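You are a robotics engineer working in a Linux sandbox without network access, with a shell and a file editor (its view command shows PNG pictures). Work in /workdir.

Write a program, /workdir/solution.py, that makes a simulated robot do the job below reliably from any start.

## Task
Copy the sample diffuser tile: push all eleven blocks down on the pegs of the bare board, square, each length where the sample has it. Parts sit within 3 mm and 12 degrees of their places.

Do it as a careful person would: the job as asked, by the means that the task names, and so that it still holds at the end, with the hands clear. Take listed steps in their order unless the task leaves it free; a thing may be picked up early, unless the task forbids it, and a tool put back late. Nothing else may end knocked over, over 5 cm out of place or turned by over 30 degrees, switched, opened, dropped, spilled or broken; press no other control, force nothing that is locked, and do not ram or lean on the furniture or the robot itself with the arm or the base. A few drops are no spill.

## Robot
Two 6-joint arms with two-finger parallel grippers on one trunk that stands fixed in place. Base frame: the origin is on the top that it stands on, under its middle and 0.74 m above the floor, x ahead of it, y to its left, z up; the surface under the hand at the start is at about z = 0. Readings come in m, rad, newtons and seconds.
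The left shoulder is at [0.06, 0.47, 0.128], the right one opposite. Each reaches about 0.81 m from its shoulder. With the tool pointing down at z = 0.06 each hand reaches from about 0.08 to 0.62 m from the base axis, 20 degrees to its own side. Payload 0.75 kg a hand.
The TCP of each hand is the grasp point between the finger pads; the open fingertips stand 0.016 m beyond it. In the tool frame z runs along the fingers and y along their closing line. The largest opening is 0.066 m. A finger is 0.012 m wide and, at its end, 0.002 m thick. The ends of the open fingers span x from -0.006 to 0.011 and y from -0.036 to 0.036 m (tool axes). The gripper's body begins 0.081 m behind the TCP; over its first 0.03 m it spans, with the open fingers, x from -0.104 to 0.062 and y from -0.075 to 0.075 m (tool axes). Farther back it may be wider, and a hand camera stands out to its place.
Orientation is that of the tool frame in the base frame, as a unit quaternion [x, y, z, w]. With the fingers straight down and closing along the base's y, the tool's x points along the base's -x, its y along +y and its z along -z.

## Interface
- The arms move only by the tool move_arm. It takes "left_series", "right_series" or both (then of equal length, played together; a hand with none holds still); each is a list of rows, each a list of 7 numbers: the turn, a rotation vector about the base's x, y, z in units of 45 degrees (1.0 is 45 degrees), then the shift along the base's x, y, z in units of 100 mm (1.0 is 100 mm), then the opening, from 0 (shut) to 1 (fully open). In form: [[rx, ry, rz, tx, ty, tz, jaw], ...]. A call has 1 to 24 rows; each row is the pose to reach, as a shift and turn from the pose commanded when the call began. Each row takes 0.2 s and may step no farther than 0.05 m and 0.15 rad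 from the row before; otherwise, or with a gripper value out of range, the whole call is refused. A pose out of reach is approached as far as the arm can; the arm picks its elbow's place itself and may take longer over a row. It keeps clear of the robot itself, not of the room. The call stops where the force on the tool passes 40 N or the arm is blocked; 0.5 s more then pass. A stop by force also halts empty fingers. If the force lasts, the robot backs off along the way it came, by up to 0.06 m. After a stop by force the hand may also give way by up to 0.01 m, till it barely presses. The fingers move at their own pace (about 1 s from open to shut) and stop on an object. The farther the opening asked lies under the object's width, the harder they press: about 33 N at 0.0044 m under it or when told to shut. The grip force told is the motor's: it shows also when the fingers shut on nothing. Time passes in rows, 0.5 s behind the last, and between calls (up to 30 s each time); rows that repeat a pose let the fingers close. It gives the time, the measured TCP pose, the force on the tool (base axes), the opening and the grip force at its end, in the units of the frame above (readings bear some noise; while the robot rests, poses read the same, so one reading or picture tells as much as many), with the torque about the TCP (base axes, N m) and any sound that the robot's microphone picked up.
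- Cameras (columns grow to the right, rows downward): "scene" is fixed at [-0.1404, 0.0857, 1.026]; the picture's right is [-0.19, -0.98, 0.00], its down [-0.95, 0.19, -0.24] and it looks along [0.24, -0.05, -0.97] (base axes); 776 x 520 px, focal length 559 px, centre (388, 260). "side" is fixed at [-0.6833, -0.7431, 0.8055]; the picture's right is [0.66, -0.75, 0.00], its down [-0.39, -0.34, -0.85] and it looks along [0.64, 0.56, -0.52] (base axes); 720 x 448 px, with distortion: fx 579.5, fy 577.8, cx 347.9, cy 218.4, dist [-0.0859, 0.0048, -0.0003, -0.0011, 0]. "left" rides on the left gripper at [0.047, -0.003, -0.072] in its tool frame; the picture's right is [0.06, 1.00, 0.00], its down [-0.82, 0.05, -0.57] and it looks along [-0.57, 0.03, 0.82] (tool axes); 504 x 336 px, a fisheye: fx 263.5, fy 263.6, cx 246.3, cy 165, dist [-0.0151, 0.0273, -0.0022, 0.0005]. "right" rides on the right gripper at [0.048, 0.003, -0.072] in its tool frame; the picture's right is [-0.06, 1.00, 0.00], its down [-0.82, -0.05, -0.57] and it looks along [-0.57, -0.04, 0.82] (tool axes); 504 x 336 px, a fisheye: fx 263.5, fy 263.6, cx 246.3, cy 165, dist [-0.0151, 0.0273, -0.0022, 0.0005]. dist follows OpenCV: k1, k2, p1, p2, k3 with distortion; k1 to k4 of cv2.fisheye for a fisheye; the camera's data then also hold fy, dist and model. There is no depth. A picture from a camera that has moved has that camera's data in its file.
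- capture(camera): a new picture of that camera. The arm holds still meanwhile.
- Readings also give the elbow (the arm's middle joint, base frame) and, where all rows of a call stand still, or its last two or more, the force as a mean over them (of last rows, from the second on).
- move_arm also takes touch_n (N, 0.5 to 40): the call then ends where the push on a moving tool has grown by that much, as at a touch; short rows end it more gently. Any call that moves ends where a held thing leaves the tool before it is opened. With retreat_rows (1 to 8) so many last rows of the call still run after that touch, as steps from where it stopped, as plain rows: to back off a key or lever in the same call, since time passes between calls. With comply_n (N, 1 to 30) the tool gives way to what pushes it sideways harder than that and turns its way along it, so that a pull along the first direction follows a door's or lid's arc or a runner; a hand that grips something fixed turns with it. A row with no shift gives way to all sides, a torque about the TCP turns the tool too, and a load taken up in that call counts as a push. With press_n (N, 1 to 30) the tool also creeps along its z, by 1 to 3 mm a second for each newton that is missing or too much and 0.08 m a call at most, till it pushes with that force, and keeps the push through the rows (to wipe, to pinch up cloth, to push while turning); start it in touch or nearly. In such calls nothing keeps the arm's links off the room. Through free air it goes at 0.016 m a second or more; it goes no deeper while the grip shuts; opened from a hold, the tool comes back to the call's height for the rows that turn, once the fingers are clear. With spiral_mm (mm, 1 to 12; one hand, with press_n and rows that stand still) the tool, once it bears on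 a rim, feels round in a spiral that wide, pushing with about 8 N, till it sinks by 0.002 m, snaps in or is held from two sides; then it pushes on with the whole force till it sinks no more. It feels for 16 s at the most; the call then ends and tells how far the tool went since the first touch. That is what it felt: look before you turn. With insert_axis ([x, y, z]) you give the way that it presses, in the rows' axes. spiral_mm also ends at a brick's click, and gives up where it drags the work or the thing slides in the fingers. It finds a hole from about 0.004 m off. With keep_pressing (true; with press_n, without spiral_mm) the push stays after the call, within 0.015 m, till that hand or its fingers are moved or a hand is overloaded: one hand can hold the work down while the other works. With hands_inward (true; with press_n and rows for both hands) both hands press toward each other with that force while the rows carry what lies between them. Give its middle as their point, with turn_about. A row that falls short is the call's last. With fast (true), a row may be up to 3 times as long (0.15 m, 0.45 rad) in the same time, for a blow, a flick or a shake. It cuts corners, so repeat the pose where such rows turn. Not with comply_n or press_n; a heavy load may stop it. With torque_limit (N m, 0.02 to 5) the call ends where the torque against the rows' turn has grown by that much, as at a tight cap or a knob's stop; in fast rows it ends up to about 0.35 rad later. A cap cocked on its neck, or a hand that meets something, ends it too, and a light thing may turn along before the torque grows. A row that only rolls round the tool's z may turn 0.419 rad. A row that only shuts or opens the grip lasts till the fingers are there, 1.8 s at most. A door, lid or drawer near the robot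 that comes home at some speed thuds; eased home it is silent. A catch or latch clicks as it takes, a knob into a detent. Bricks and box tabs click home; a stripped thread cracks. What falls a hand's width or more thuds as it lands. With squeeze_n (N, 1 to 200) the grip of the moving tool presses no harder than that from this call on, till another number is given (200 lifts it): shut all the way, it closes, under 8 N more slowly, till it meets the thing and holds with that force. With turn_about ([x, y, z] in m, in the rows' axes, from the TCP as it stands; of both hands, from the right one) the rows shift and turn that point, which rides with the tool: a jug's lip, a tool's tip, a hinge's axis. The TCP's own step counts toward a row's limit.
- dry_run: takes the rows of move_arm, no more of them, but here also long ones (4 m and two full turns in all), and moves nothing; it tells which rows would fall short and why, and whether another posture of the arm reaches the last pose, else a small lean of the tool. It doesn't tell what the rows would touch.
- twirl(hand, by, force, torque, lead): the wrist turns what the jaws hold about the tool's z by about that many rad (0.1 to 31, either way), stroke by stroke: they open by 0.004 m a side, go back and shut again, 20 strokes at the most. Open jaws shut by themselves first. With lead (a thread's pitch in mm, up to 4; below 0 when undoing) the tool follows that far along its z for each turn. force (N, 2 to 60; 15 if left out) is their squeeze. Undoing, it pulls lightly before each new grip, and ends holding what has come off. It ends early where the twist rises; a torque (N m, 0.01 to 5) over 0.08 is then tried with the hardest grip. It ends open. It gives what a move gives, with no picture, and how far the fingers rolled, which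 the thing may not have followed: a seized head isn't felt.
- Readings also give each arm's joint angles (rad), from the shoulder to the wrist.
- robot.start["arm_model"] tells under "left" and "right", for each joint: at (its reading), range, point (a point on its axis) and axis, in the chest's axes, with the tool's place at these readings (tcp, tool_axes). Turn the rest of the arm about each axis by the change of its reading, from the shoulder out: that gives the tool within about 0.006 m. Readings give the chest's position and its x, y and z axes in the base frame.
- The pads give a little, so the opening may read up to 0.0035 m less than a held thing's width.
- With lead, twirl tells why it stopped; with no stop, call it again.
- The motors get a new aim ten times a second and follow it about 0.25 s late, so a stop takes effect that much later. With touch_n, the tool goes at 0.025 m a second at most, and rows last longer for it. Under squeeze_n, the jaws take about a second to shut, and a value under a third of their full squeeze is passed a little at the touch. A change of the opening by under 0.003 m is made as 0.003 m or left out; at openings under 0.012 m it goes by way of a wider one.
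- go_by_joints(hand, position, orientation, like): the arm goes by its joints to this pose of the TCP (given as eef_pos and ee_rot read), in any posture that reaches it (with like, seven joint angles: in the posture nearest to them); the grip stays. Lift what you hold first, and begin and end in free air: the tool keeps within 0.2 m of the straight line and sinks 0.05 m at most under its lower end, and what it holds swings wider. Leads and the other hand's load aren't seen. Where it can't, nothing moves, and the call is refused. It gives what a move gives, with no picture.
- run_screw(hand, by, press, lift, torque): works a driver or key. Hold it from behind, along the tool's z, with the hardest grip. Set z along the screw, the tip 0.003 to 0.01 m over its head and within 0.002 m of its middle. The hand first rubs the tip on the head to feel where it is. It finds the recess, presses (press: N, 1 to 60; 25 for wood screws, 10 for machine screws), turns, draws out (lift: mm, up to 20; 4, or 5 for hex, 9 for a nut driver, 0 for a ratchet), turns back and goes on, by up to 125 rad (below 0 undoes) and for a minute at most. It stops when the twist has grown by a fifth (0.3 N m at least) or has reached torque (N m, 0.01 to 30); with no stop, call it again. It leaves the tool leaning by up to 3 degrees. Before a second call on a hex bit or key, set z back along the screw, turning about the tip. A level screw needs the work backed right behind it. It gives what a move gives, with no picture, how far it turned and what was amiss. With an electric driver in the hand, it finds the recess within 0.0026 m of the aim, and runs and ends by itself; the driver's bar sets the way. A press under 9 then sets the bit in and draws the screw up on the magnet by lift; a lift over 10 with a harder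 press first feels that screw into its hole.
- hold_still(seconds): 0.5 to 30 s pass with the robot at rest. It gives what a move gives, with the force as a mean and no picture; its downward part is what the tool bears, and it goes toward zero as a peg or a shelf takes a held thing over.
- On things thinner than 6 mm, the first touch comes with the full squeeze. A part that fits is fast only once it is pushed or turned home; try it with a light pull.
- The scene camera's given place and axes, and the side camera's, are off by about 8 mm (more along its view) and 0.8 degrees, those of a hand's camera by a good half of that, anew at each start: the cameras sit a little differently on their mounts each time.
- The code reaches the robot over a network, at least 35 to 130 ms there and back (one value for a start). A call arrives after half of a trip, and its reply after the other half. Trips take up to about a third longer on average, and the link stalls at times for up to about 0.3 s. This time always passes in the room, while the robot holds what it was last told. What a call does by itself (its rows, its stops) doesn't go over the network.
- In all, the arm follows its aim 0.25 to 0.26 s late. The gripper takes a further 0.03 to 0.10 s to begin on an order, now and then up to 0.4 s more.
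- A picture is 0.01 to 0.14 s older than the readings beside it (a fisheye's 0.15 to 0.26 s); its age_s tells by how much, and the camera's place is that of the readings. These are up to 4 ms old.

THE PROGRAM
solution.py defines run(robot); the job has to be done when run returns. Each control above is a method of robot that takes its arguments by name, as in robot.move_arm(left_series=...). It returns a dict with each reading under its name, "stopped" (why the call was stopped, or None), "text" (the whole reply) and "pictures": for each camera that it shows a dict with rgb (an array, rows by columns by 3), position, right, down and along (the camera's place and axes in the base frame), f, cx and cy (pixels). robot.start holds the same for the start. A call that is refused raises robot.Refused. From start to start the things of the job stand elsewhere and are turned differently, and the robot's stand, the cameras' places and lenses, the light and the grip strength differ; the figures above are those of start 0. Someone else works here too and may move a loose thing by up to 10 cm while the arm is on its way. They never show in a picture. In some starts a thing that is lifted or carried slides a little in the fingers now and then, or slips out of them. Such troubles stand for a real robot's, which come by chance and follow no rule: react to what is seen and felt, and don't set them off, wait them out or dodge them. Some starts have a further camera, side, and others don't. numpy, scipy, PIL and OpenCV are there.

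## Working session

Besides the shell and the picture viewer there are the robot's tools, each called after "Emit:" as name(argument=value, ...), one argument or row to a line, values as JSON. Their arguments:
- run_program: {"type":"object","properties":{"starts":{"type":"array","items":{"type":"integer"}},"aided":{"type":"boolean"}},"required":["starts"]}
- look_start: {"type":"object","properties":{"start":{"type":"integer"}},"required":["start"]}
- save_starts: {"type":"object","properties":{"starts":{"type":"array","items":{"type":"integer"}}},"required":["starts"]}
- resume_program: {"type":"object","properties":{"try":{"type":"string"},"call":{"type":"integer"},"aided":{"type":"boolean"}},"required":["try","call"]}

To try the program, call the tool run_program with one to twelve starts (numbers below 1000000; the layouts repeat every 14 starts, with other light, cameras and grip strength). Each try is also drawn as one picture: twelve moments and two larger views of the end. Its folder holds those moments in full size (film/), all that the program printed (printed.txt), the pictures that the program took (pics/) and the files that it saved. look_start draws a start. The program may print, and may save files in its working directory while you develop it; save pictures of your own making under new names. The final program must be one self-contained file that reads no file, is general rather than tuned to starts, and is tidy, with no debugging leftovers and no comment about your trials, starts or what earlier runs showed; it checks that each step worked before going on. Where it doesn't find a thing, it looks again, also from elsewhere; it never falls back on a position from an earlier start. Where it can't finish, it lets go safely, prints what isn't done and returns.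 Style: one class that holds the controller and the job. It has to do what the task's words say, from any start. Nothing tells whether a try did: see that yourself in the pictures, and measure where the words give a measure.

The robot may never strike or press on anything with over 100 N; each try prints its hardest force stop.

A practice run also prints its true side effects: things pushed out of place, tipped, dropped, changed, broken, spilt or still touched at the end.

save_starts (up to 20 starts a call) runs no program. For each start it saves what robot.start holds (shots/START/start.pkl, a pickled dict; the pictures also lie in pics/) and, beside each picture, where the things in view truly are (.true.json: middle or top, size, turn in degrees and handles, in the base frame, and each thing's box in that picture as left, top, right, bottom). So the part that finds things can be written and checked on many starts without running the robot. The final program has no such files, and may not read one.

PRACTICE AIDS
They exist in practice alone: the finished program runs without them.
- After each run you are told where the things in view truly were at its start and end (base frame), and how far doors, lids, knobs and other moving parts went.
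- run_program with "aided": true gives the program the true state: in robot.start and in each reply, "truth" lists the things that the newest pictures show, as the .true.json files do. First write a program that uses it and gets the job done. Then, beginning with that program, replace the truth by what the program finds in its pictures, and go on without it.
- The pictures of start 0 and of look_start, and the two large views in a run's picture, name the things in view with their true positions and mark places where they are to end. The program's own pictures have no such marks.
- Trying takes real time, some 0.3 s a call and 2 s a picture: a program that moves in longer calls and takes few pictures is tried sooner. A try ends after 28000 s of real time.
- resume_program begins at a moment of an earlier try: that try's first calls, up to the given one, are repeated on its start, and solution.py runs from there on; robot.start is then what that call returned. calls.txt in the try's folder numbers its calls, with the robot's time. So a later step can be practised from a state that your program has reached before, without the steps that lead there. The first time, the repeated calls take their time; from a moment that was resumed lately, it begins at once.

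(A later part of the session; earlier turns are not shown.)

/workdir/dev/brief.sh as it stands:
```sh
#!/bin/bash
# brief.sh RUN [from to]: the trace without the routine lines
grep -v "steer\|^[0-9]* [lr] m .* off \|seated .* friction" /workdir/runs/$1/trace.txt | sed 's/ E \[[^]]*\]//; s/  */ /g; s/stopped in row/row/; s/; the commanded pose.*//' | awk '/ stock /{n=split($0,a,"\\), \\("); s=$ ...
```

Emit:
run_program(
  starts=[78,79,80,81,82,83,84,85,86,87,88,89],
)

```text
start 78: the program ran to its end; ended at 483 s after 362 calls; force stops 0; side effects: none; picture: runs/038_start78/film.png
truly, at the start (base frame, m): pegged diffuser board middle [0.151, -0.057, 0.015], turned -81.0 degrees; medium diffuser block middle [0.014, 0.109, 0.028], turned -65.0 degrees; short diffuser block middle [0.007, -0.322, 0.015], turned -73.0 degrees; long diffuser block middle [0.029, -0.127, 0.04], turned -66.0 degrees; short diffuser block middle [0.134, 0.224, 0.015], turned -93.0 degrees; short diffuser block middle [0.185, -0.329, 0.015], turned -90.0 degrees; extra long diffuser block middle [0.117, 0.091, 0.053], turned -121.0 degrees; long diffuser block middle [0.272, 0.059, 0.04], turned -79.0 degrees; long diffuser block middle [0.095, -0.232, 0.04], turned -57.0 degrees; short diffuser block middle [0.197, 0.258, 0.015], turned -86.0 degrees; extra long diffuser block middle [0.189, -0.262, 0.053], turned -116.0 degrees; medium diffuser block middle [0.192, -0.197, 0.028], turned -83.0 degrees; sample sign middle [0.346, -0.262, 0.107], turned -92.0 degrees; sample diffuser tile middle [0.425, 0.0, 0.062], turned -68.0 degrees; offcuts carton middle [0.5, 0.408, 0.06], turned -86.0 degrees
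truly, at the end (base frame, m): pegged diffuser board middle [0.152, -0.057, 0.015], turned -81.0 degrees; medium diffuser block middle [0.106, -0.006, 0.046], turned -171.0 degrees; short diffuser block middle [0.123, -0.118, 0.033], turned -172.0 degrees; long diffuser block middle [0.118, -0.081, 0.058], turned 9.0 degrees; short diffuser block middle [0.143, 0.0, 0.033], turned -82.0 degrees; short diffuser block middle [0.111, -0.044, 0.033], turned -171.0 degrees; extra long diffuser block middle [0.149, -0.038, 0.071], turned -82.0 degrees; long diffuser block middle [0.181, 0.006, 0.058], turned -81.0 degrees; long diffuser block middle [0.16, -0.113, 0.058], turned -172.0 degrees; short diffuser block middle [0.187, -0.033, 0.033], turned -171.0 degrees; extra long diffuser block middle [0.192, -0.07, 0.071], turned -82.0 degrees; medium diffuser block middle [0.198, -0.108, 0.046], turned -81.0 degrees; sample sign middle [0.346, -0.262, 0.107], turned -92.0 degrees; offcuts carton middle [0.5, 0.408, 0.06], turned -86.0 degrees
Trouble: the beige block is not as it was

start 79: the program ran to its end; ended at 428 s after 399 calls; force stops 0; side effects: none; picture: runs/038_start79/film.png
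truly, at the start (base frame, m): pegged diffuser board middle [0.174, -0.034, 0.015], turned -77.0 degrees; medium diffuser block middle [0.139, 0.161, 0.028], turned -95.0 degrees; short diffuser block middle [-0.012, -0.27, 0.015], turned -130.0 degrees; long diffuser block middle [0.186, -0.203, 0.04], turned -106.0 degrees; short diffuser block middle [0.093, 0.225, 0.015], turned -119.0 degrees; short diffuser block middle [0.204, -0.266, 0.015], turned -105.0 degrees; extra long diffuser block middle [0.007, 0.092, 0.053], turned -127.0 degrees; long diffuser block middle [0.251, 0.159, 0.04], turned -72.0 degrees; long diffuser block middle [-0.012, -0.16, 0.04], turned -46.0 degrees; short diffuser block middle [0.314, 0.247, 0.015], turned -96.0 degrees; extra long diffuser block middle [0.242, -0.2, 0.053], turned -90.0 degrees; medium diffuser block middle [0.103, -0.275, 0.028], turned -86.0 degrees; sample diffuser tile middle [0.386, 0.011, 0.062], turned -65.0 degrees; sample sign middle [0.484, -0.237, 0.107], turned -90.0 degrees; offcuts carton middle [0.5, 0.408, 0.06], turned -86.0 degrees
truly, at the end (base frame, m): pegged diffuser board middle [0.175, -0.027, 0.015], turned -77.0 degrees; medium diffuser block middle [0.125, 0.02, 0.046], turned -166.0 degrees; short diffuser block middle [0.151, -0.092, 0.033], turned 103.0 degrees; long diffuser block middle [0.187, -0.082, 0.058], turned 103.0 degrees; short diffuser block middle [0.207, 0.0, 0.033], turned -167.0 degrees; short diffuser block middle [0.133, -0.018, 0.033], turned 13.0 degrees; extra long diffuser block middle [0.171, -0.008, 0.071], turned -77.0 degrees; long diffuser block middle [0.199, 0.038, 0.058], turned -77.0 degrees; long diffuser block middle [0.142, -0.054,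 0.058], turned 13.0 degrees; short diffuser block middle [0.162, 0.029, 0.033], turned 14.0 degrees; extra long diffuser block middle [0.216, -0.037, 0.071], turned -77.0 degrees; medium diffuser block middle [0.225, -0.074, 0.046], turned 103.0 degrees; offcuts carton middle [0.5, 0.408, 0.06], turned -86.0 degrees; sample sign middle [0.484, -0.237, 0.107], turned -90.0 degrees
Trouble: the block slipped out of the hand

start 80: the program ran to its end; ended at 390 s after 354 calls; force stops 0; side effects: none; picture: runs/038_start80/film.png
truly, at the start (base frame, m): pegged diffuser board middle [0.167, -0.049, 0.015], turned -93.0 degrees; medium diffuser block middle [0.013, 0.132, 0.028], turned -123.0 degrees; short diffuser block middle [0.067, -0.303, 0.015], turned -124.0 degrees; long diffuser block middle [0.159, -0.243, 0.04], turned -60.0 degrees; short diffuser block middle [0.035, 0.235, 0.015], turned -135.0 degrees; short diffuser block middle [0.253, -0.322, 0.015], turned -97.0 degrees; extra long diffuser block middle [0.198, 0.098, 0.053], turned -117.0 degrees; long diffuser block middle [0.14, 0.16, 0.04], turned -108.0 degrees; long diffuser block middle [0.02, -0.232, 0.04], turned -45.0 degrees; short diffuser block middle [0.179, 0.227, 0.015], turned -104.0 degrees; extra long diffuser block middle [0.258, -0.21, 0.053], turned -129.0 degrees; medium diffuser block middle [0.133, -0.307, 0.028], turned -103.0 degrees; sample sign middle [0.4, -0.275, 0.107], turned -103.0 degrees; sample diffuser tile middle [0.342, -0.032, 0.062], turned -88.0 degrees; offcuts carton middle [0.5, 0.408, 0.06], turned -86.0 degrees
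truly, at the end (base frame, m): pegged diffuser board middle [0.168, -0.048, 0.015], turned -95.0 degrees; medium diffuser block middle [0.134, 0.012, 0.046], turned 175.0 degrees; short diffuser block middle [0.125, -0.102, 0.033], turned -95.0 degrees; long diffuser block middle [0.163, -0.106, 0.058], turned -95.0 degrees; short diffuser block middle [0.173, 0.008, 0.033], turned -95.0 degrees; short diffuser block middle [0.132, -0.027, 0.033], turned 85.0 degrees; extra long diffuser block middle [0.169, -0.029, 0.071], turned 175.0 degrees; long diffuser block middle [0.21, 0.006, 0.058], turned 175.0 degrees; long diffuser block middle [0.128, -0.064, 0.058], turned -95.0 degrees; short diffuser block middle [0.207, -0.033, 0.033], turned 85.0 degrees; extra long diffuser block middle [0.203, -0.071, 0.071], turned -95.0 degrees; medium diffuser block middle [0.201, -0.108, 0.046], turned -95.0 degrees; sample sign middle [0.4, -0.275, 0.107], turned -103.0 degrees; offcuts carton middle [0.5, 0.408, 0.06], turned -86.0 degrees

start 81: the program ran to its end; ended at 478 s after 428 calls; force stops 0; side effects: none; picture: runs/038_start81/film.png
truly, at the start (base frame, m): pegged diffuser board middle [0.178, -0.035, 0.015], turned -63.0 degrees; medium diffuser block middle [0.124, 0.212, 0.028], turned -89.0 degrees; short diffuser block middle [0.116, -0.296, 0.015], turned -65.0 degrees; long diffuser block middle [0.026, -0.096, 0.04], turned -73.0 degrees; short diffuser block middle [0.067, 0.245, 0.015], turned -117.0 degrees; short diffuser block middle [0.196, -0.317, 0.015], turned -74.0 degrees; extra long diffuser block middle [0.101, 0.156, 0.053], turned -76.0 degrees; long diffuser block middle [0.272, 0.144, 0.04],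 turned -76.0 degrees; long diffuser block middle [0.013, -0.24, 0.04], turned -109.0 degrees; short diffuser block middle [0.286, 0.223, 0.015], turned -98.0 degrees; extra long diffuser block middle [0.186, -0.188, 0.053], turned -105.0 degrees; medium diffuser block middle [0.112, -0.23, 0.028], turned -70.0 degrees; sample diffuser tile middle [0.422, 0.076, 0.062], turned -69.0 degrees; offcuts carton middle [0.5, 0.408, 0.06], turned -86.0 degrees; sample sign middle [0.393, -0.313, 0.107], turned -128.0 degrees
truly, at the end (base frame, m): pegged diffuser board middle [0.181, -0.036, 0.015], turned -63.0 degrees; medium diffuser block middle [0.122, -0.002, 0.046], turned -153.0 degrees; short diffuser block middle [0.139, -0.037, 0.033], turned 117.0 degrees; long diffuser block middle [0.207, -0.087, 0.058], turned -153.0 degrees; short diffuser block middle [0.156, 0.015, 0.033], turned -63.0 degrees; short diffuser block middle [0.173, -0.105, 0.033], turned -153.0 degrees; extra long diffuser block middle [0.173, -0.019, 0.071], turned -64.0 degrees; long diffuser block middle [0.19, 0.032, 0.058], turned -63.0 degrees; long diffuser block middle [0.156, -0.071, 0.058], turned -63.0 degrees; short diffuser block middle [0.207, -0.003, 0.033], turned -63.0 degrees; extra long diffuser block middle [0.224, -0.037, 0.071], turned -153.0 degrees; medium diffuser block middle [0.241, -0.07, 0.046], turned -153.0 degrees; sample sign middle [0.393, -0.313, 0.107], turned -128.0 degrees; offcuts carton middle [0.5, 0.408, 0.06], turned -86.0 degrees
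Trouble: the block slipped out of the hand
Trouble: the block slipped out of the hand
Trouble: the teal block is the wrong way round

start 82: the program ran to its end; ended at 491 s after 418 calls; force stops 0; side effects: none; picture: runs/038_start82/film.png
truly, at the start (base frame, m): pegged diffuser board middle [0.149, -0.01, 0.015], turned -103.0 degrees; medium diffuser block middle [0.049, 0.17, 0.028], turned -104.0 degrees; short diffuser block middle [-0.01, -0.325, 0.015], turned -109.0 degrees; long diffuser block middle [0.021, -0.123, 0.04], turned -86.0 degrees; short diffuser block middle [0.123, 0.308, 0.015], turned -69.0 degrees; short diffuser block middle [0.202, -0.301, 0.015], turned -139.0 degrees; extra long diffuser block middle [0.113, 0.162, 0.053], turned -90.0 degrees; long diffuser block middle [0.149, 0.232, 0.04], turned -93.0 degrees; long diffuser block middle [0.126, -0.246, 0.04], turned -103.0 degrees; short diffuser block middle [0.173, 0.166, 0.015], turned -48.0 degrees; extra long diffuser block middle [0.29, -0.247, 0.053], turned -99.0 degrees; medium diffuser block middle [0.059, -0.235, 0.028], turned -114.0 degrees; sample diffuser tile middle [0.446, 0.011, 0.062], turned -60.0 degrees; offcuts carton middle [0.5, 0.408, 0.06], turned -86.0 degrees; sample sign middle [0.41, -0.275, 0.107], turned -92.0 degrees
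truly, at the end (base frame, m): pegged diffuser board middle [0.149, -0.012, 0.015], turned -104.0 degrees; medium diffuser block middle [0.126, 0.052, 0.046], turned -103.0 degrees; short diffuser block middle [0.117, 0.015, 0.033], turned 77.0 degrees; long diffuser block middle [0.108, -0.021, 0.058], turned 76.0 degrees; short diffuser block middle [0.163, 0.043, 0.033], turned 76.0 degrees; short diffuser block middle [0.19, -0.002, 0.033], turned -104.0 degrees; extra long diffuser block middle [0.153, 0.007, 0.071], turned 77.0 degrees; long diffuser block middle [0.199, 0.034, 0.058], turned -104.0 degrees; long diffuser block middle [0.136, -0.068, 0.058], turned -14.0 degrees; short diffuser block middle [0.099, -0.059, 0.033], turned -14.0 degrees; extra long diffuser block middle [0.181, -0.04, 0.071], turned 77.0 degrees; medium diffuser block middle [0.173, -0.077, 0.046], turned 166.0 degrees; sample sign middle [0.41, -0.275, 0.107], turned -92.0 degrees; offcuts carton middle [0.5, 0.408, 0.06], turned -86.0 degrees
Trouble: the beige block is not as it was
Trouble: the block does not find its peg

start 83: the program ran to its end; ended at 536 s after 443 calls; force stops 0; side effects: none; picture: runs/038_start83/film.png
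truly, at the start (base frame, m): pegged diffuser board middle [0.169, 0.008, 0.015], turned -107.0 degrees; medium diffuser block middle [0.132, 0.199, 0.028], turned -84.0 degrees; short diffuser block middle [-0.011, -0.265, 0.015], turned -134.0 degrees; long diffuser block middle [0.129, -0.161, 0.04], turned -68.0 degrees; short diffuser block middle [0.067, 0.291, 0.015], turned -97.0 degrees; short diffuser block middle [0.253, -0.279, 0.015], turned -64.0 degrees; extra long diffuser block middle [0.007, 0.082, 0.053], turned -67.0 degrees; long diffuser block middle [0.28, 0.24, 0.04], turned -115.0 degrees; long diffuser block middle [0.047, -0.179, 0.04], turned -67.0 degrees; short diffuser block middle [0.355, 0.274, 0.015], turned -55.0 degrees; extra long diffuser block middle [0.224, -0.148, 0.053], turned -86.0 degrees; medium diffuser block middle [0.122, -0.27, 0.028], turned -78.0 degrees; sample diffuser tile middle [0.368, 0.039, 0.062], turned -107.0 degrees; sample sign middle [0.411, -0.281, 0.107], turned -65.0 degrees; offcuts carton middle [0.5, 0.458, 0.06], turned -86.0 degrees
truly, at the end (base frame, m): pegged diffuser board middle [0.169, 0.006, 0.015], turned -107.0 degrees; medium diffuser block middle [0.149, 0.072, 0.046], turned -107.0 degrees; short diffuser block middle [0.211, 0.013, 0.033], turned 163.0 degrees; long diffuser block middle [0.222, 0.05, 0.058], turned -107.0 degrees; short diffuser block middle [0.117, -0.038, 0.033], turned -17.0 degrees; short diffuser block middle [0.186, 0.061, 0.033], turned 163.0 degrees; extra long diffuser block middle [0.175, 0.024, 0.071], turned -106.0 degrees; long diffuser block middle [0.127, -0.001, 0.058], turned -17.0 degrees; long diffuser block middle [0.153, -0.049,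 0.058], turned -17.0 degrees; short diffuser block middle [0.138, 0.036, 0.033], turned 73.0 degrees; extra long diffuser block middle [0.2, -0.023, 0.071], turned -107.0 degrees; medium diffuser block middle [0.189, -0.06, 0.046], turned 73.0 degrees; sample sign middle [0.411, -0.281, 0.107], turned -65.0 degrees; offcuts carton middle [0.5, 0.458, 0.06], turned -86.0 degrees
Trouble: the block slipped out of the hand
Trouble: the block slipped out of the hand
Trouble: the teal block is the wrong way round

start 84: the program ran to its end; ended at 380 s after 342 calls; force stops 0; side effects: none; picture: runs/038_start84/film.png
truly, at the start (base frame, m): pegged diffuser board middle [0.162, -0.006, 0.015], turned -65.0 degrees; medium diffuser block middle [0.02, 0.186, 0.028], turned -102.0 degrees; short diffuser block middle [0.089, -0.236, 0.015], turned -75.0 degrees; long diffuser block middle [0.25, -0.155, 0.04], turned -76.0 degrees; short diffuser block middle [0.128, 0.216, 0.015], turned -99.0 degrees; short diffuser block middle [0.175, -0.326, 0.015], turned -75.0 degrees; extra long diffuser block middle [0.026, 0.094, 0.053], turned -103.0 degrees; long diffuser block middle [0.211, 0.199, 0.04], turned -89.0 degrees; long diffuser block middle [0.003, -0.237, 0.04], turned -72.0 degrees; short diffuser block middle [0.238, 0.269, 0.015], turned -118.0 degrees; extra long diffuser block middle [0.111, -0.159, 0.053], turned -73.0 degrees; medium diffuser block middle [0.206, -0.226, 0.028], turned -109.0 degrees; sample diffuser tile middle [0.391, -0.04, 0.062], turned -83.0 degrees; offcuts carton middle [0.5, 0.408, 0.06], turned -86.0 degrees; sample sign middle [0.441, -0.312, 0.107], turned -100.0 degrees
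truly, at the end (base frame, m): pegged diffuser board middle [0.159, -0.002, 0.015], turned -65.0 degrees; medium diffuser block middle [0.218, -0.038, 0.046], turned -155.0 degrees; short diffuser block middle [0.135, 0.049, 0.033], turned -157.0 degrees; long diffuser block middle [0.183, -0.053, 0.058], turned -65.0 degrees; short diffuser block middle [0.149, -0.07, 0.033], turned -65.0 degrees; short diffuser block middle [0.117, -0.001, 0.033], turned -65.0 degrees; extra long diffuser block middle [0.151, 0.015, 0.071], turned 115.0 degrees; long diffuser block middle [0.169, 0.065, 0.058], turned -66.0 degrees; long diffuser block middle [0.133, -0.035, 0.058], turned 25.0 degrees; short diffuser block middle [0.185, 0.031, 0.033], turned -65.0 degrees; extra long diffuser block middle [0.201, -0.003, 0.071], turned -65.0 degrees; medium diffuser block middle [0.101, 0.034, 0.046], turned -155.0 degrees; sample sign middle [0.441, -0.312, 0.107], turned -100.0 degrees; offcuts carton middle [0.5, 0.408, 0.06], turned -86.0 degrees

start 85: the program ran to its end; ended at 382 s after 351 calls; force stops 0; side effects: none; picture: runs/038_start85/film.png
truly, at the start (base frame, m): pegged diffuser board middle [0.159, -0.03, 0.015], turned -79.0 degrees; medium diffuser block middle [-0.033, 0.087, 0.028], turned -63.0 degrees; short diffuser block middle [0.164, -0.324, 0.015], turned -87.0 degrees; long diffuser block middle [0.177, -0.219, 0.04], turned -110.0 degrees; short diffuser block middle [0.044, 0.186, 0.015], turned -78.0 degrees; short diffuser block middle [0.235, -0.308, 0.015], turned -94.0 degrees; extra long diffuser block middle [0.143, 0.123, 0.053], turned -77.0 degrees; long diffuser block middle [0.163, 0.215, 0.04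], turned -113.0 degrees; long diffuser block middle [0.025, -0.155, 0.04], turned -63.0 degrees; short diffuser block middle [0.295, 0.224, 0.015], turned -78.0 degrees; extra long diffuser block middle [0.337, -0.122, 0.053], turned -61.0 degrees; medium diffuser block middle [0.085, -0.231, 0.028], turned -122.0 degrees; sample sign middle [0.395, -0.314, 0.107], turned -57.0 degrees; sample diffuser tile middle [0.402, 0.076, 0.062], turned -82.0 degrees; offcuts carton middle [0.5, 0.408, 0.06], turned -86.0 degrees
truly, at the end (base frame, m): pegged diffuser board middle [0.158, -0.031, 0.015], turned -77.0 degrees; medium diffuser block middle [0.108, 0.016, 0.046], turned -77.0 degrees; short diffuser block middle [0.116, -0.02, 0.033], turned -77.0 degrees; long diffuser block middle [0.125, -0.058, 0.058], turned -167.0 degrees; short diffuser block middle [0.19, -0.004, 0.033], turned 13.0 degrees; short diffuser block middle [0.133, -0.094, 0.033], turned 102.0 degrees; extra long diffuser block middle [0.153, -0.012, 0.071], turned -78.0 degrees; long diffuser block middle [0.182, 0.034, 0.058], turned -168.0 degrees; long diffuser block middle [0.17, -0.086, 0.058], turned -77.0 degrees; short diffuser block middle [0.145, 0.025, 0.033], turned 13.0 degrees; extra long diffuser block middle [0.199, -0.041, 0.071], turned -167.0 degrees; medium diffuser block middle [0.207, -0.078, 0.046], turned -77.0 degrees; sample sign middle [0.395, -0.314, 0.107], turned -57.0 degrees; offcuts carton middle [0.5, 0.408, 0.06], turned -86.0 degrees

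start 86: the program ran to its end; ended at 515 s after 435 calls; force stops 0; side effects: none; picture: runs/038_start86/film.png
truly, at the start (base frame, m): pegged diffuser board middle [0.158, 0.051, 0.015], turned -74.0 degrees; medium diffuser block middle [0.027, 0.12, 0.028], turned -117.0 degrees; short diffuser block middle [0.078, -0.257, 0.015], turned -95.0 degrees; long diffuser block middle [0.123, -0.137, 0.04], turned -109.0 degrees; short diffuser block middle [0.113, 0.313, 0.015], turned -129.0 degrees; short diffuser block middle [0.145, -0.23, 0.015], turned -96.0 degrees; extra long diffuser block middle [0.127, 0.243, 0.053], turned -65.0 degrees; long diffuser block middle [0.239, 0.234, 0.04], turned -72.0 degrees; long diffuser block middle [-0.021, -0.17, 0.04], turned -73.0 degrees; short diffuser block middle [0.313, 0.28, 0.015], turned -72.0 degrees; extra long diffuser block middle [0.191, -0.133, 0.053], turned -81.0 degrees; medium diffuser block middle [0.163, -0.301, 0.028], turned -83.0 degrees; offcuts carton middle [0.5, 0.458, 0.06], turned -86.0 degrees; sample sign middle [0.49, -0.141, 0.107], turned -103.0 degrees; sample diffuser tile middle [0.377, 0.121, 0.062], turned -101.0 degrees
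truly, at the end (base frame, m): pegged diffuser board middle [0.159, 0.055, 0.015], turned -74.0 degrees; medium diffuser block middle [0.107, 0.099, 0.046], turned -165.0 degrees; short diffuser block middle [0.117, 0.063, 0.033], turned -164.0 degrees; long diffuser block middle [0.174, -0.001, 0.058], turned 16.0 degrees; short diffuser block middle [0.143, 0.11, 0.033], turned 16.0 degrees; short diffuser block middle [0.137, -0.011, 0.033], turned -164.0 degrees; extra long diffuser block middle [0.154, 0.073, 0.071], turned -75.0 degrees; long diffuser block middle [0.18, 0.12, 0.058], turned -75.0 degrees; long diffuser block middle [0.127, 0.026, 0.058], turned 106.0 degrees; short diffuser block middle [0.19, 0.083, 0.033], turned 15.0 degrees; extra long diffuser block middle [0.2, 0.047, 0.071], turned -75.0 degrees; medium diffuser block middle [0.21, 0.009, 0.046], turned 105.0 degrees; offcuts carton middle [0.5, 0.458, 0.06], turned -86.0 degrees; sample diffuser tile middle [0.377, 0.121, 0.062], turned -101.0 degrees
Trouble: the board is not where it was
Trouble: the block slipped out of the hand

start 87: the program ran to its end; ended at 377 s after 340 calls; force stops 0; side effects: none; picture: runs/038_start87/film.png
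truly, at the start (base frame, m): pegged diffuser board middle [0.159, -0.049, 0.015], turned -114.0 degrees; medium diffuser block middle [0.002, 0.092, 0.028], turned -124.0 degrees; short diffuser block middle [0.136, -0.329, 0.015], turned -110.0 degrees; long diffuser block middle [0.002, -0.117, 0.04], turned -64.0 degrees; short diffuser block middle [0.098, 0.246, 0.015], turned -97.0 degrees; short diffuser block middle [0.204, -0.375, 0.015], turned -86.0 degrees; extra long diffuser block middle [0.095, 0.153, 0.053], turned -97.0 degrees; long diffuser block middle [0.174, 0.111, 0.04], turned -97.0 degrees; long diffuser block middle [0.03, -0.213, 0.04], turned -83.0 degrees; short diffuser block middle [0.219, 0.215, 0.015], turned -96.0 degrees; extra long diffuser block middle [0.233, -0.266, 0.053], turned -91.0 degrees; medium diffuser block middle [0.2, -0.209, 0.028], turned -76.0 degrees; sample diffuser tile middle [0.4, 0.008, 0.062], turned -126.0 degrees; sample sign middle [0.393, -0.321, 0.107], turned -109.0 degrees; offcuts carton middle [0.5, 0.408, 0.06], turned -86.0 degrees
truly, at the end (base frame, m): pegged diffuser board middle [0.159, -0.05, 0.015], turned -114.0 degrees; medium diffuser block middle [0.148, 0.017, 0.046], turned 66.0 degrees; short diffuser block middle [0.102, -0.086, 0.033], turned 155.0 degrees; long diffuser block middle [0.117, -0.052, 0.058], turned 66.0 degrees; short diffuser block middle [0.133, -0.017, 0.033], turned -24.0 degrees; short diffuser block middle [0.202, -0.049, 0.033], turned 156.0 degrees; extra long diffuser block middle [0.167, -0.032, 0.071], turned -114.0 degrees; long diffuser block middle [0.217, -0.013, 0.058], turned 156.0 degrees; long diffuser block middle [0.136, -0.102,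 0.058], turned -24.0 degrees; short diffuser block middle [0.183, 0.002, 0.033], turned -114.0 degrees; extra long diffuser block middle [0.186, -0.083, 0.071], turned -114.0 degrees; medium diffuser block middle [0.171, -0.117, 0.046], turned -114.0 degrees; sample sign middle [0.393, -0.321, 0.107], turned -109.0 degrees; offcuts carton middle [0.5, 0.408, 0.06], turned -86.0 degrees

start 88: the program ran to its end; ended at 486 s after 377 calls; force stops 0; side effects: none; picture: runs/038_start88/film.png
truly, at the start (base frame, m): pegged diffuser board middle [0.165, -0.069, 0.015], turned -96.0 degrees; medium diffuser block middle [0.099, 0.099, 0.028], turned -103.0 degrees; short diffuser block middle [-0.003, -0.314, 0.015], turned -80.0 degrees; long diffuser block middle [0.188, -0.25, 0.04], turned -100.0 degrees; short diffuser block middle [0.0, 0.172, 0.015], turned -124.0 degrees; short diffuser block middle [0.24, -0.316, 0.015], turned -65.0 degrees; extra long diffuser block middle [0.106, 0.202, 0.053], turned -62.0 degrees; long diffuser block middle [0.228, 0.131, 0.04], turned -77.0 degrees; long diffuser block middle [0.017, -0.223, 0.04], turned -70.0 degrees; short diffuser block middle [0.202, 0.214, 0.015], turned -102.0 degrees; extra long diffuser block middle [0.291, -0.199, 0.053], turned -109.0 degrees; medium diffuser block middle [0.121, -0.292, 0.028], turned -58.0 degrees; sample diffuser tile middle [0.362, 0.056, 0.062], turned -81.0 degrees; sample sign middle [0.49, -0.238, 0.107], turned -61.0 degrees; offcuts carton middle [0.5, 0.408, 0.06], turned -86.0 degrees
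truly, at the end (base frame, m): pegged diffuser board middle [0.167, -0.069, 0.015], turned -96.0 degrees; medium diffuser block middle [0.136, -0.008, 0.046], turned -96.0 degrees; short diffuser block middle [0.131, -0.046, 0.033], turned 174.0 degrees; long diffuser block middle [0.16, -0.126, 0.058], turned 173.0 degrees; short diffuser block middle [0.207, -0.055, 0.033], turned 173.0 degrees; short diffuser block middle [0.123, -0.122, 0.033], turned -96.0 degrees; extra long diffuser block middle [0.169, -0.051, 0.071], turned -97.0 degrees; long diffuser block middle [0.212, -0.017, 0.058], turned -96.0 degrees; long diffuser block middle [0.127, -0.084, 0.058], turned 173.0 degrees; short diffuser block middle [0.174, -0.012, 0.033], turned -97.0 degrees; extra long diffuser block middle [0.202, -0.093, 0.071], turned -97.0 degrees; medium diffuser block middle [0.198, -0.131, 0.046], turned 173.0 degrees; offcuts carton middle [0.5, 0.408, 0.06], turned -86.0 degrees; sample sign middle [0.49, -0.238, 0.107], turned -61.0 degrees
Trouble: the beige block is not as it was

start 89: the program ran to its end; ended at 521 s after 449 calls; force stops 0; side effects: none; picture: runs/038_start89/film.png
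truly, at the start (base frame, m): pegged diffuser board middle [0.153, -0.06, 0.015], turned -97.0 degrees; medium diffuser block middle [-0.034, 0.119, 0.028], turned -67.0 degrees; short diffuser block middle [0.127, -0.304, 0.015], turned -67.0 degrees; long diffuser block middle [0.117, -0.229, 0.04], turned -103.0 degrees; short diffuser block middle [0.162, 0.234, 0.015], turned -83.0 degrees; short diffuser block middle [0.227, -0.275, 0.015], turned -109.0 degrees; extra long diffuser block middle [0.141, 0.131, 0.053], turned -100.0 degrees; long diffuser block middle [0.252, 0.178, 0.04], turned -43.0 degrees; long diffuser block middle [0.0, -0.146, 0.04], turned -118.0 degrees; short diffuser block middle [0.114, 0.317, 0.015], turned -120.0 degrees; extra long diffuser block middle [0.273, -0.193, 0.053], turned -127.0 degrees; medium diffuser block middle [0.187, -0.214, 0.028], turned -100.0 degrees; sample diffuser tile middle [0.428, 0.094, 0.062], turned -56.0 degrees; sample sign middle [0.456, -0.253, 0.107], turned -79.0 degrees; offcuts carton middle [0.5, 0.408, 0.06], turned -86.0 degrees
truly, at the end (base frame, m): pegged diffuser board middle [0.154, -0.063, 0.015], turned -97.0 degrees; medium diffuser block middle [0.123, -0.002, 0.046], turned -97.0 degrees; short diffuser block middle [0.161, -0.007, 0.033], turned 173.0 degrees; long diffuser block middle [0.148, -0.119, 0.058], turned 173.0 degrees; short diffuser block middle [0.11, -0.115, 0.033], turned -7.0 degrees; short diffuser block middle [0.195, -0.049, 0.033], turned 83.0 degrees; extra long diffuser block middle [0.156, -0.044, 0.071], turned -97.0 degrees; long diffuser block middle [0.199, -0.011, 0.058], turned -97.0 degrees; long diffuser block middle [0.115, -0.077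, 0.058], turned -7.0 degrees; short diffuser block middle [0.119, -0.04, 0.033], turned -97.0 degrees; extra long diffuser block middle [0.19, -0.086, 0.071], turned 173.0 degrees; medium diffuser block middle [0.185, -0.124, 0.046], turned -7.0 degrees; offcuts carton middle [0.5, 0.408, 0.06], turned -86.0 degrees; sample sign middle [0.456, -0.253, 0.107], turned -79.0 degrees
Trouble: the block slipped out of the hand
Trouble: the block slipped out of the hand
Trouble: the beige block is the wrong way round
Trouble: the hand does not get round the beige block
Trouble: the block slipped out of the hand
```

```bash
cd /workdir && python dev/check.py '038_*' 2>&1 | cut -c1-60; for s in 82 86; do echo "== $s"; n=$(grep -n "does not find\|not where" runs/038_start$s/trace.txt | head -1 | cut -d: -f1); sed -n "$((n-34)),$((n+6))p" runs/038_start$s/trace.txt | sed 's/ E \[[^]]*\]//; s/  */ /g' | cut -c1-170; done
```

```text
038_start78 ? calls 363 maxF 23 | ['beige block is not as it
038_start79 ? calls 400 maxF 25 | ['block slipped out of the
038_start80 ? calls 355 maxF 23 | [] 
038_start81 ? calls 429 maxF 23 | ['block slipped out of the
038_start82 ? calls 419 maxF 30 | ['beige block is not as it
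038_start83 ? calls 444 maxF 21 | ['block slipped out of the
038_start84 ? calls 343 maxF 20 | [] 
038_start85 ? calls 352 maxF 22 | [] 
038_start86 ? calls 436 maxF 23 | ['board is not where it wa
038_start87 ? calls 341 maxF 23 | [] 
038_start88 ? calls 378 maxF 19 | ['beige block is not as it
038_start89 ? calls 450 maxF 23 | ['block slipped out of the
== 82
265 r m 0.97/529 b0.97 off [-0.78 -0.41] z 45.5 tilt 0.9 yaw -0.1 | held 0.99 foot [ 0.13 -0.12 74.52] F [ 0. 2. -1.] 0.1s
 steer -1.0 -0.0 z 33.0
267 r m 0.93/557 b0.93 off [-0.83 -0.75] z 31.8 tilt 1.2 yaw -0.0 | held 0.98 foot [ 0.19 -0.06 74.48] F [ 0. -1. 0.] 0.1s
 steer -1.0 -0.0 z 25.0
269 r m 0.95/578 b0.94 off [-1.17 1.26] z 25.8 tilt 1.3 yaw -0.0 | held 0.98 foot [ 0.17 -0.14 74.51] F [0. 1. 1.] 0.1s
 steer -0.0 -0.0 z 15.0
271 r m 0.95/617 b0.95 off [0.69 0.5 ] z 15.8 tilt 0.1 yaw -0.1 | held 0.98 foot [ 0.2 -0.15 74.48] F [-1. 3. 1.] 0.1s
 steer -0.0 -0.0 z 7.0
273 r m 0.92/620 b0.92 off [0.63 0.33] z 6.7 tilt 0.6 yaw -0.2 | held 0.97 foot [ 0.24 -0.16 74.5 ] F [0. 0. 1.] 0.1s
 steer 0.6 0.3 z -12.0
275 r m 0.94/637 b0.94 off [0.64 0.42] z -0.2 tilt 0.2 yaw 0.0 | held 0.96 foot [-0.24 -1.42 74.01] F [-1. -4. 18.] 0.1s
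279 r m 0.91/902 b0.91 F [-1. -0. -2.] 0.1s
279 seated 10 seen 0.98 friction [ 0.08 -18.36 -10.46 -1.02 -1.6 -1.62 4.7 11.56 9.95 1.31 2.57 3.65]
== move left brown [114.29 172.92] cell 5 cost 0.1 pitch 0 tip 0 0.9s
283 l m 0.93/772 b0.92 pick err [ 0.1 1.2 66.75 0.79 0.27 -0.14] seen 0.97 hole -0.03 F [-0. 3. -1.] 0.1s
285 l m 0.93/815 b0.92 pick err [ 0.06 0.61 29.02 0.27 0.09 0.13] seen 0.97 hole 0.00 F [-0. -1. 1.] 0.1s
287 l m 0.92/751 b0.90 pick err [-0.26 0.62 -0.36 0.24 0.07 -0.3 ] seen 0.98 hole 0.00 F [ 0. -0. 1.] 0.1s
288 gripped 0.0349 33.3
290 l m 0.88/244 b0.88 off [-3.85 0.38] z 112.8 tilt 0.2 yaw 0.1 | held 0.89 foot [ -0.68 0.04 100.74] F [-1. 4. -3.] 0.1s
 steer -0.0 -0.0 z 83.0
292 l m 0.92/253 b0.92 off [0.87 1.99] z 80.4 tilt 0.3 yaw -0.0 | held 0.90 foot [ -0.69 0.06 100.76] F [ 1. -5. 0.] 0.2s
 steer -0.0 -0.0 z 83.0
294 l m 0.93/243 b0.93 off [ 0.45 -2.04] z 86.6 tilt 0.7 yaw -0.0 | held 0.91 foot [ -0.68 0.05 100.78] F [-1. 2. -3.] 0.1s
 steer -0.0 -0.0 z 83.0
296 l m 0.89/240 b0.89 off [ 0.84 -1.88] z 83.3 tilt 0.4 yaw 0.0 | held 0.89 foot [ -0.62 0.06 100.81] F [-1. 0. -1.] 0.1s
 steer -0.0 -0.0 z 83.0
298 l m 0.94/266 b0.94 off [-0.9 3.35] z 81.0 tilt 1.0 yaw 0.1 | held 0.86 foot [ -0.65 0.11 100.78] F [-0. 1. -1.] 0.1s
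 steer -0.0 -0.0 z 83.0
300 l m 0.93/257 b0.93 off [-0.53 2.01] z 81.2 tilt 0.9 yaw 0.1 | held 0.89 foot [ -0.64 0.1 100.79] F [ 0. -1. -1.] 0.1s
 steer -0.0 -0.0 z 83.0
302 l m 0.89/243 b0.89 off [ 1.55 -2.52] z 86.9 tilt 0.6 yaw 0.0 | held 0.89 foot [ -0.71 0.06 100.74] F [ 1. -0. -1.] 0.1s
 steer -0.0 -0.0 z 83.0
304 l m 0.88/245 b0.88 off [ 1.43 -2.07] z 86.1 tilt 0.4 yaw -0.0 | held 0.90 foot [ -0.65 0.06 100.78] F [ 1. -5. -0.] 0.1s
 steer -0.0 -0.0 z 83.0
Trouble: the block does not find its peg
307 stock [('br', 298, -239, 52)]
309 l m 0.91/33 b0.91 held 0.99 foot [ -0.75 0.08 100.53] low 47.2 F [1. 0. 1.] 0.2s
311 l m 0.10/3 b0.10 held 0.99 foot [ -0.68 0.65 100.33] low 13.6 F [-2. 1. 13.] 0.2s
315 l m 0.64/180 b0.76 F [ 0. -0. -2.] 0.2s
== move left brown [269.88 300.95] cell 5 cost 0.4 pitch 0 tip 0 0.7s
318 l m 0.93/334 b0.92 pick err [ 2.01 8.42 69.16 -0.25 -0.07 0.11] seen 0.99 hole -0.01 F [ 0. 1. -1.] 0.1s
== 86
 steer -0.0 -0.0 z 15.0
150 r m 0.94/593 b0.97 off [-3.82 -6.77] z 12.6 tilt 0.5 yaw -0.3 | held 0.98 foot [ 7.98 -0.16 50.41] F [-0. 0. 1.] 0.2s
 steer -0.0 -0.0 z 15.0
152 r m 0.94/499 b0.92 off [1.16 2.69] z 16.6 tilt 0.9 yaw -0.0 | held 0.99 foot [ 7.95 -0.11 50.46] F [-1. -3. -0.] 0.1s
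 steer -0.0 -0.0 z 15.0
154 r m 0.95/549 b0.94 off [0.37 0.22] z 16.2 tilt 0.3 yaw 0.1 | held 0.99 foot [ 7.98 -0.13 50.45] F [-0. -1. 0.] 0.1s
 steer -0.0 -0.0 z 7.0
156 r m 0.94/531 b0.94 off [2.21 2.48] z 11.6 tilt 0.5 yaw -0.2 | held 0.99 foot [ 8. -0.16 50.44] F [-0. -3. 4.] 0.1s
 steer -0.0 -0.0 z 15.0
158 r m 0.95/587 b0.95 off [ 0.17 -0.78] z 12.0 tilt 0.4 yaw -0.1 | held 0.99 foot [ 8. -0.17 50.43] F [ 1. 1. -1.] 0.1s
 steer -0.0 -0.0 z 7.0
160 r m 0.96/583 b0.96 off [0.45 0.84] z 8.7 tilt 0.4 yaw 0.0 | held 0.99 foot [ 7.99 -0.17 50.41] F [-1. -2. 1.] 0.1s
 steer 0.5 0.8 z -12.0
162 r m 0.97/605 b0.97 off [0.51 0.53] z -0.2 tilt 0.7 yaw -0.3 | held 0.99 foot [ 8.5 -0.26 50.06] F [-2. -4. 10.] 0.1s
166 r m 0.92/742 b0.91 F [ 1. -0. -1.] 0.1s
166 seated 3 seen 0.83 friction [ 0.11 -18.19 -12.02 1.41 -1.02 -1.69 3.73 9.66 11.06 1.3 3. 6.41]
== move left orange [ 35.14 117.68] cell 8 cost 3.6 pitch 12 tip 0 0.6s
170 l m 0.93/605 b0.97 pick err [ 2.24 0.19 68.04 0.3 0.3 0.13] seen 1.00 hole -0.01 F [ 1. 2. -1.] 0.1s
172 l m 0.89/573 b0.96 pick err [ 0.19 2.12 30.16 -0.22 0.04 -0.49] seen 1.00 hole -0.01 F [1. 1. 1.] 0.1s
174 l m 0.84/493 b0.92 pick err [-0.9 0.71 0.3 -0.53 -0.24 -0.27] seen 1.00 hole -0.01 F [0. 0. 1.] 0.2s
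175 gripped 0.0349 31.7
177 l m 0.96/341 b0.94 off [-1.6 -0.72] z 89.0 tilt 0.6 yaw -0.0 | held 0.96 foot [ 8.87 0.15 50. ] F [ 0. 2. -1.] 0.2s
 steer -1.0 1.0 z 33.0
179 l m 0.93/571 b0.90 off [0.19 7.15] z 34.6 tilt 0.5 yaw 0.3 | held 0.93 foot [ 8.9 0.26 50.03] F [-0. -1. 1.] 0.2s
 steer -1.0 1.0 z 33.0
181 l m 0.96/483 b0.95 off [-1.09 0.5 ] z 32.8 tilt 1.1 yaw -0.5 | held 0.95 foot [ 8.92 0.26 50.13] F [-1. -1. 1.] 0.1s
 steer -1.0 1.0 z 25.0
183 l m 0.95/550 b0.94 off [-0.97 0.45] z 25.7 tilt 0.6 yaw 0.1 | held 0.93 foot [ 8.91 0.25 50.03] F [ 0. -0. 0.] 0.2s
 steer -0.0 -0.0 z 15.0
185 l m 0.93/577 b0.92 off [ 0.55 -0.73] z 16.4 tilt 0.3 yaw -0.2 | held 0.95 foot [ 8.95 0.25 50.01] F [-0. -0. 1.] 0.1s
 steer -0.0 -0.0 z 7.0
187 l m 0.94/587 b0.93 off [-0.44 -0.78] z 8.1 tilt 1.1 yaw 0.2 | held 0.97 foot [ 8.92 0.19 50.07] F [-1. 1. 2.] 0.2s
 steer -0.4 -0.8 z -12.0
189 l m 0.65/578 b0.53 off [-0.44 -3.56] z 0.1 tilt 0.9 yaw -0.1 | held 0.94 foot [10.01 0.66 49.25] F [ 0. 6. 22.] 0.3s
Trouble: the board is not where it was
192 stock [('br', 137, 239, 53), ('br', 201, -140, 52), ('te', -15, -174, 40), ('te', 131, -138, 40), ('te', 250, 230, 40)]
194 l m 0.00/0 b0.00 held 1.00 foot [10.02 0.67 49.24] low 31.8 F [0. 0. 1.] 0.2s
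196 l m 0.00/0 b0.00 held 1.00 foot [10.05 0.69 49.34] low 9.9 F [-0. 2. 0.] 0.2s
200 l m 1.00/143 b0.00 F [ 0. -0. -1.] 0.1s
== move left orange [330.17 359.81] cell 8 cost 4.1 pitch 12 tip 0 0.5s
204 l m 1.00/164 b0.00 pick err [ 2.67 1.97 72.35 -0.86 -0.09 0.38] seen 1.00 hole 0.00 F [ 0. -0. -1.] 0.1s
```

```bash
cd /workdir && dev/brief.sh 038_start89 | grep -n "" | sed -n '15,95p' | cut -c1-160
```

```text
15:== move left beige [160.31 201.27] cell 1 cost 3.3 pitch 12 tip 0 1.3s
16:30 l m 0.95/722 b0.94 pick err [ 1.09 5.08 65. 1.9 -0.86 0.2 ] seen 1.00 hole -0.00 F [ 1. -0. 2.] 0.1s
17:32 l m 0.93/628 b0.88 pick err [ 0.52 1.16 30.88 0.05 -0.17 0.1 ] seen 0.99 hole -0.00 F [-1. -1. 2.] 0.2s
18:34 l m 0.97/506 b0.99 pick err [ 0.73 1.71 0.8 0.09 -0.12 0.5 ] seen 0.99 hole -0.03 F [ 1. -1. 0.] 0.2s
19:35 gripped 0.0357 24.0
20:36 STOPPED row 8 (left hand): the held thing left the tool
21:36 move_arm ['heard: thud']
22:Trouble: the block slipped out of the hand
23:39 stock 11: 'be', 102, 210, 15)]
24:== move left beige [101.67 209.73] cell 1 cost 3.5 pitch 0 tip 0 1.4s
25:42 l m 0.98/485 b0.00 pick err [-4.87 2.84 69.1 1.29 0.57 -0.3 ] seen 0.99 hole 1.58 F [-0. 2. -0.] 0.1s
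26:Trouble: the beige block is the wrong way round
27:45 stock 11: 'be', 102, 209, 15)]
28:== move right beige [ 226.52 -269.11] cell 1 cost 3.5 pitch 0 tip 0 1.1s
29:48 r m 0.98/287 b0.00 pick err [ 3.08 4.9 63.8 -0.49 0.21 -2.7 ] seen 0.99 hole -0.01 F [-0. 0. 2.] 0.1s
30:50 r m 0.98/316 b0.53 pick err [-0.24 -0.62 29.97 0.11 0.31 -0.26] seen 0.99 hole 0.01 F [0. 1. 1.] 0.1s
31:52 r m 0.97/340 b0.20 pick err [ 3.17 2.8 5.28 0.88 -0.46 -0.21] seen 0.97 hole -0.01 F [-1. -2. 11.] 0.2s
32:54 r m 0.98/339 b0.17 pick err [ 3.82 2.71 5.04 0.85 -0.71 -0.16] seen 0.98 hole -0.02 F [ 1. -1. 14.] 0.1s
33:56 r m 0.98/338 b0.20 pick err [ 3.93 2.6 5.16 0.68 -0.83 -0.31] seen 0.99 hole -0.02 F [ 0. -3. 17.] 0.1s
34:58 r m 0.99/341 b0.20 pick err [ 3.49 2.45 5.68 0.41 -0.57 -0.2 ] seen 0.99 hole -0.02 F [ 2. -2. 13.] 0.1s
35:60 r m 0.99/343 b0.20 pick err [ 3.07 2.57 5.73 0.49 -0.44 -0.24] seen 0.99 hole -0.01 F [ 0. -3. 16.] 0.1s
36:62 r m 0.99/347 b0.20 pick err [ 2.88 2.66 5.81 0.49 -0.35 -0.23] seen 0.99 hole -0.02 F [ 0. -2. 15.] 0.1s
37:Trouble: the hand does not get round the beige block
38:66 stock 11: 'be', 102, 209, 15)]
39:== move right beige [ 226.59 -270.93] cell 1 cost 3.2 pitch 0 tip 0 1.1s
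40:69 r m 0.93/329 b0.50 pick err [ 5.69 -1.32 68.92 0.5 0.29 0.13] seen 1.00 hole 0.01 F [ 1. -0. 1.] 0.1s
41:71 r m 0.98/317 b0.00 pick err [ 0.81 2.31 30.28 -0.23 0.46 0.22] seen 0.99 hole -0.01 F [ 1. -0. 0.] 0.1s
42:73 r m 0.98/302 b0.00 pick err [ 0.58 1.27 0.21 0.36 0.28 -0.26] seen 0.99 hole -0.01 F [0. 0. 1.] 0.1s
43:74 gripped 0.0357 24.3
44:89 r m 0.98/436 b0.97 F [ 0. -0. -2.] 0.1s
45:== move right beige [ 125.33 -299.75] cell 4 cost 7.5 pitch 0 tip 0 0.7s
46:92 r m 0.96/516 b1.00 pick err [ 4.48 -6.36 70.35 1. -0.41 1.67] seen 1.00 hole 0.00 F [0. 2. 0.] 0.1s
47:94 r m 0.97/465 b1.00 pick err [ 0.27 -1.36 30.55 -0.05 -0.14 -0.34] seen 1.00 hole -0.01 F [ 1. -1. 1.] 0.1s
48:96 r m 0.99/382 b0.63 pick err [ 0.27 -0.4 0.06 -0.42 -0.11 0.16] seen 0.99 hole -0.01 F [1. 0. 2.] 0.1s
49:97 gripped 0.0357 24.0
50:118 r m 0.97/523 b0.97 F [ 1. 1. -1.] 0.1s
51:== move left beige [117.31 324.85] cell 9 cost 8.0 pitch 24 tip 0 0.7s
52:123 l m 0.99/207 b0.00 pick err [ 5.51 -5.65 70.91 -1.29 0.07 -0.14] seen 0.98 hole 0.00 F [0. 0. 1.] 0.1s
53:125 l m 0.99/214 b0.00 pick err [ 0.76 -0.01 30.19 -0.78 -0.29 -0.48] seen 0.99 hole -0.02 F [ 0. -0. 1.] 0.1s
54:127 l m 0.98/223 b0.00 pick err [ 0.52 0.19 -0.49 -0.17 0.09 0.72] seen 0.98 hole -0.01 F [ 1. -0. 1.] 0.1s
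55:128 gripped 0.0353 23.8
56:148 l m 0.94/430 b0.95 F [-0. 2. -2.] 0.1s
57:== move left beige [100.69 210.69] cell None cost 2.4 pitch 55 tip 0 1.5s
58: target [225. 300. 18.] axis [1. 0. 0.]
59:152 l m 0.96/660 b0.96 pick err [-7.55 5.52 66.81 0.43 1.1 -2.94] seen 1.00 hole 1.33 F [ 0. -0. -0.] 0.1s
60:154 l m 0.94/582 b0.94 pick err [-0.91 -2.72 29.09 -0.05 0.17 -0.28] seen 0.99 hole 0.00 F [0. 2. 1.] 0.1s
61:156 l m 0.93/388 b0.88 pick err [ 0.71 -1.31 -1.63 0.08 -0.01 -0.05] seen 0.94 hole 0.00 F [ 0. -1. 2.] 0.1s
62:158 l m 0.91/403 b0.91 pick err [-0.29 0.77 -0.86 0.43 0.34 0.25] seen 0.91 hole 0.00 F [-1. -1. -2.] 0.1s
63:159 gripped 0.0353 24.3
64:162 l m 0.97/77 b0.00 held 1.00 foot [12.07 -0.04 20.8 ] low 39.9 F [ 2. -2. 1.] 0.1s
65:164 l m 0.98/48 b0.00 held 1.00 foot [12.37 -0.12 20.55] low 6.8 F [1. 0. 1.] 0.1s
66:168 l m 0.99/178 b0.00 F [-1. 1. -2.] 0.1s
67:== move left beige [254.73 299.66] cell None cost 4.8 pitch 55 tip 0 1.3s
68: target [180. 240. 0.] axis [-0. -0. 1.]
69:172 l m 0.97/196 b0.10 pick err [ 2.52 1.26 74.06 -0.67 0.25 -0.55] seen 1.00 hole 0.00 F [ 0. -2. 1.] 0.1s
70:174 l m 0.90/217 b0.00 pick err [-1.03 -0.59 29.04 -0.04 0.2 -0.05] seen 0.99 hole 0.00 F [0. 0. 2.] 0.1s
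71:176 l m 0.93/247 b0.00 pick err [ 1.5 -0.5 -0.43 -0.18 -0.19 -0.18] seen 1.00 hole 0.00 F [ 0. -0. 1.] 0.1s
72:177 gripped 0.0353 23.5
73:179 l m 0.86/248 b0.86 held 0.98 foot [ 7.32 0.12 27.78] low 27.6 F [ 0. -0. 2.] 1.7s
74:181 l m 0.91/197 b0.91 held 0.98 foot [ 6.77 0.13 27.75] low 9.2 F [-2. 1. 1.] 0.1s
75:185 l m 0.91/538 b0.91 F [-0. 0. -3.] 0.1s
76:== move left beige [181.92 240.27] cell 11 cost 6.6 pitch 12 tip 0 0.5s
77:188 l m 0.97/604 b0.20 pick err [-0.4 1.64 69.68 -0.12 0.62 0.13] seen 1.00 hole -0.01 F [ 1. -2. 1.] 0.1s
78:190 l m 0.94/528 b0.30 pick err [ 0.67 1.51 29.36 -0.11 -0.28 0.4 ] seen 0.99 hole -0.02 F [ 0. -1. 1.] 0.1s
79:192 l m 0.94/502 b0.33 pick err [ 0.52 0.52 0.23 0.19 -0.24 -0.09] seen 0.99 hole 0.01 F [0. 0. 1.] 0.1s
80:193 gripped 0.0353 24.1
81:207 l m 0.93/563 b0.89 F [-0. 1. -2.] 0.1s
82:== move right orange [ 186.38 -207.6 ] cell 3 cost 0.3 pitch 0 tip 0 0.9s
83:211 r m 0.95/530 b0.93 pick err [-0.81 2.1 68.54 -0.44 0.07 -0.67] seen 1.00 hole 0.01 F [-1. -2. 0.] 0.1s
84:213 r m 0.95/576 b0.99 pick err [-0.09 -1.49 28.98 -0.3 0.12 -0.23] seen 1.00 hole -0.01 F [ 0. 0. -0.] 0.1s
85:215 r m 0.97/514 b1.00 pick err [-0.27 0.24 1.2 0.04 0.21 0.19] seen 1.00 hole 0.02 F [-0. 0. 1.] 0.1s
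86:216 gripped 0.035 23.4
87:230 r m 0.91/942 b0.87 F [ 0. -0. -2.] 0.2s
88:== move left orange [-35.04 127.18] cell 8 cost 4.3 pitch 12 tip 0 0.6s
89:235 l m 0.85/172 b0.57 pick err [-4.74 -1.32 64.91 1.51 -0.15 0.74] seen 1.00 hole 0.00 F [ 2. 3. -1.] 0.1s
90:237 l m 0.94/176 b0.07 pick err [-1.27 1. 30.17 -0.27 -0.45 -0.13] seen 0.99 hole -0.01 F [-0. -0. 2.] 0.1s
91:239 l m 0.96/201 b0.00 pick err [ 2.14 0.89 -0.4 -0.72 0.23 0.56] seen 0.96 hole -0.01 F [-1. -0. 1.] 0.1s
92:241 l m 0.96/200 b0.00 pick err [ 0.64 1.36 -2.21 -0.72 0.48 0.26] seen 0.97 hole 0.01 F [-0. -0. 1.] 0.1s
93:243 l m 0.96/192 b0.00 pick err [-0.8 2.38 -1.65 -0.2 -0.18 0.06] seen 0.96 hole -0.01 F [1. 2. 0.] 0.1s
94:245 l m 0.97/199 b0.00 pick err [ 1.75 1.93 -1.46 -0.32 0.09 0.21] seen 0.97 hole 0.01 F [-0. 2. -0.] 0.1s
95:247 l m 0.95/204 b0.00 pick err [ 0.92 0.29 -0.15 -0.61 -0.07 -0.46] seen 0.95 hole 0.01 F [0. 4. 0.] 0.1s
```

```bash
cd /workdir && python - <<'EOF'
import cv2, numpy as np
a=[cv2.imread(p) for p in ('runs/038_start86/f187.jpg','runs/038_start86/f189.jpg','runs/038_start89/f050.jpg','runs/038_start89/f056.jpg')]
a=[cv2.resize(i,None,fx=.75,fy=.75,interpolation=cv2.INTER_AREA) for i in a]
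cv2.imwrite('tmp/m.jpg',np.vstack([np.hstack(a[:2]),np.hstack(a[2:])]))
EOF
sed -n 1,60p dev/replay.py
```

```text
"""replay.py RUNGLOB [every] : redo logged looks with the present code"""
import sys,glob,pickle,os
sys.path.insert(0,'/workdir/dev')
from lib import *
class Fake:
    class Refused(Exception): pass
    def __init__(s,D,n): s.start=D['log'][0][2]; s.rep=D['log'][n][2]
    def capture(s,camera): return s.rep
def restore(D,n,cls=TileBuilder):
    j=cls.__new__(cls); st=unplain(D['states'][n]); st.pop('aimed',None)
    vars(j).update(st); j.robot=Fake(D,n)
    for a in j.arms:
        for k,v in dict(tried=[]).items():
            if not hasattr(a,k): setattr(a,k,v)
    for b in j.tile()+j.loose+[a.held for a in j.arms if a.held]:
        if not hasattr(b,'tumbled'): b.tumbled=False
    arm=[a for a in j.arms if a.name==D['log'][n][1]['camera']][0]
    return j,arm
def load(run): return pickle.load(open(f'/workdir/runs/{run}/log.pkl','rb'))
def one(run,every):
    D=load(run); out=[]
    for n in sorted(D['states'])[2::every]:
        if n>=len(D['log']): continue
        j,arm=restore(D,n); v=j.look(arm)
        out.append((run,n,v.match,v.tile_match,int((v.edges.owner<len(j.tile())).sum()),invert(j.board.T)@v.T,arm.held.seen if arm.held else -1,None if not arm.held else arm.grip.copy()))
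    return out
if __name__=='__main__':
    from multiprocessing import Pool
    cv2.setNumThreads(1)
    runs=[os.path.basename(p) for p in sorted(glob.glob('/workdir/runs/'+sys.argv[1]))]
    with Pool(2) as p: R=sum(p.starmap(one,[(r,int(sys.argv[2])) for r in runs]),[])
    pickle.dump(R,open('/workdir/tmp/%s.pkl'%sys.argv[3],'wb'))
    m=np.array([r[2:5] for r in R]); print(len(R),'match',np.percentile(m[:,0],[0,1,5,25,50]),'tile',np.percentile(m[m[:,2]>60,1],[0,1,5,25,50]))
```

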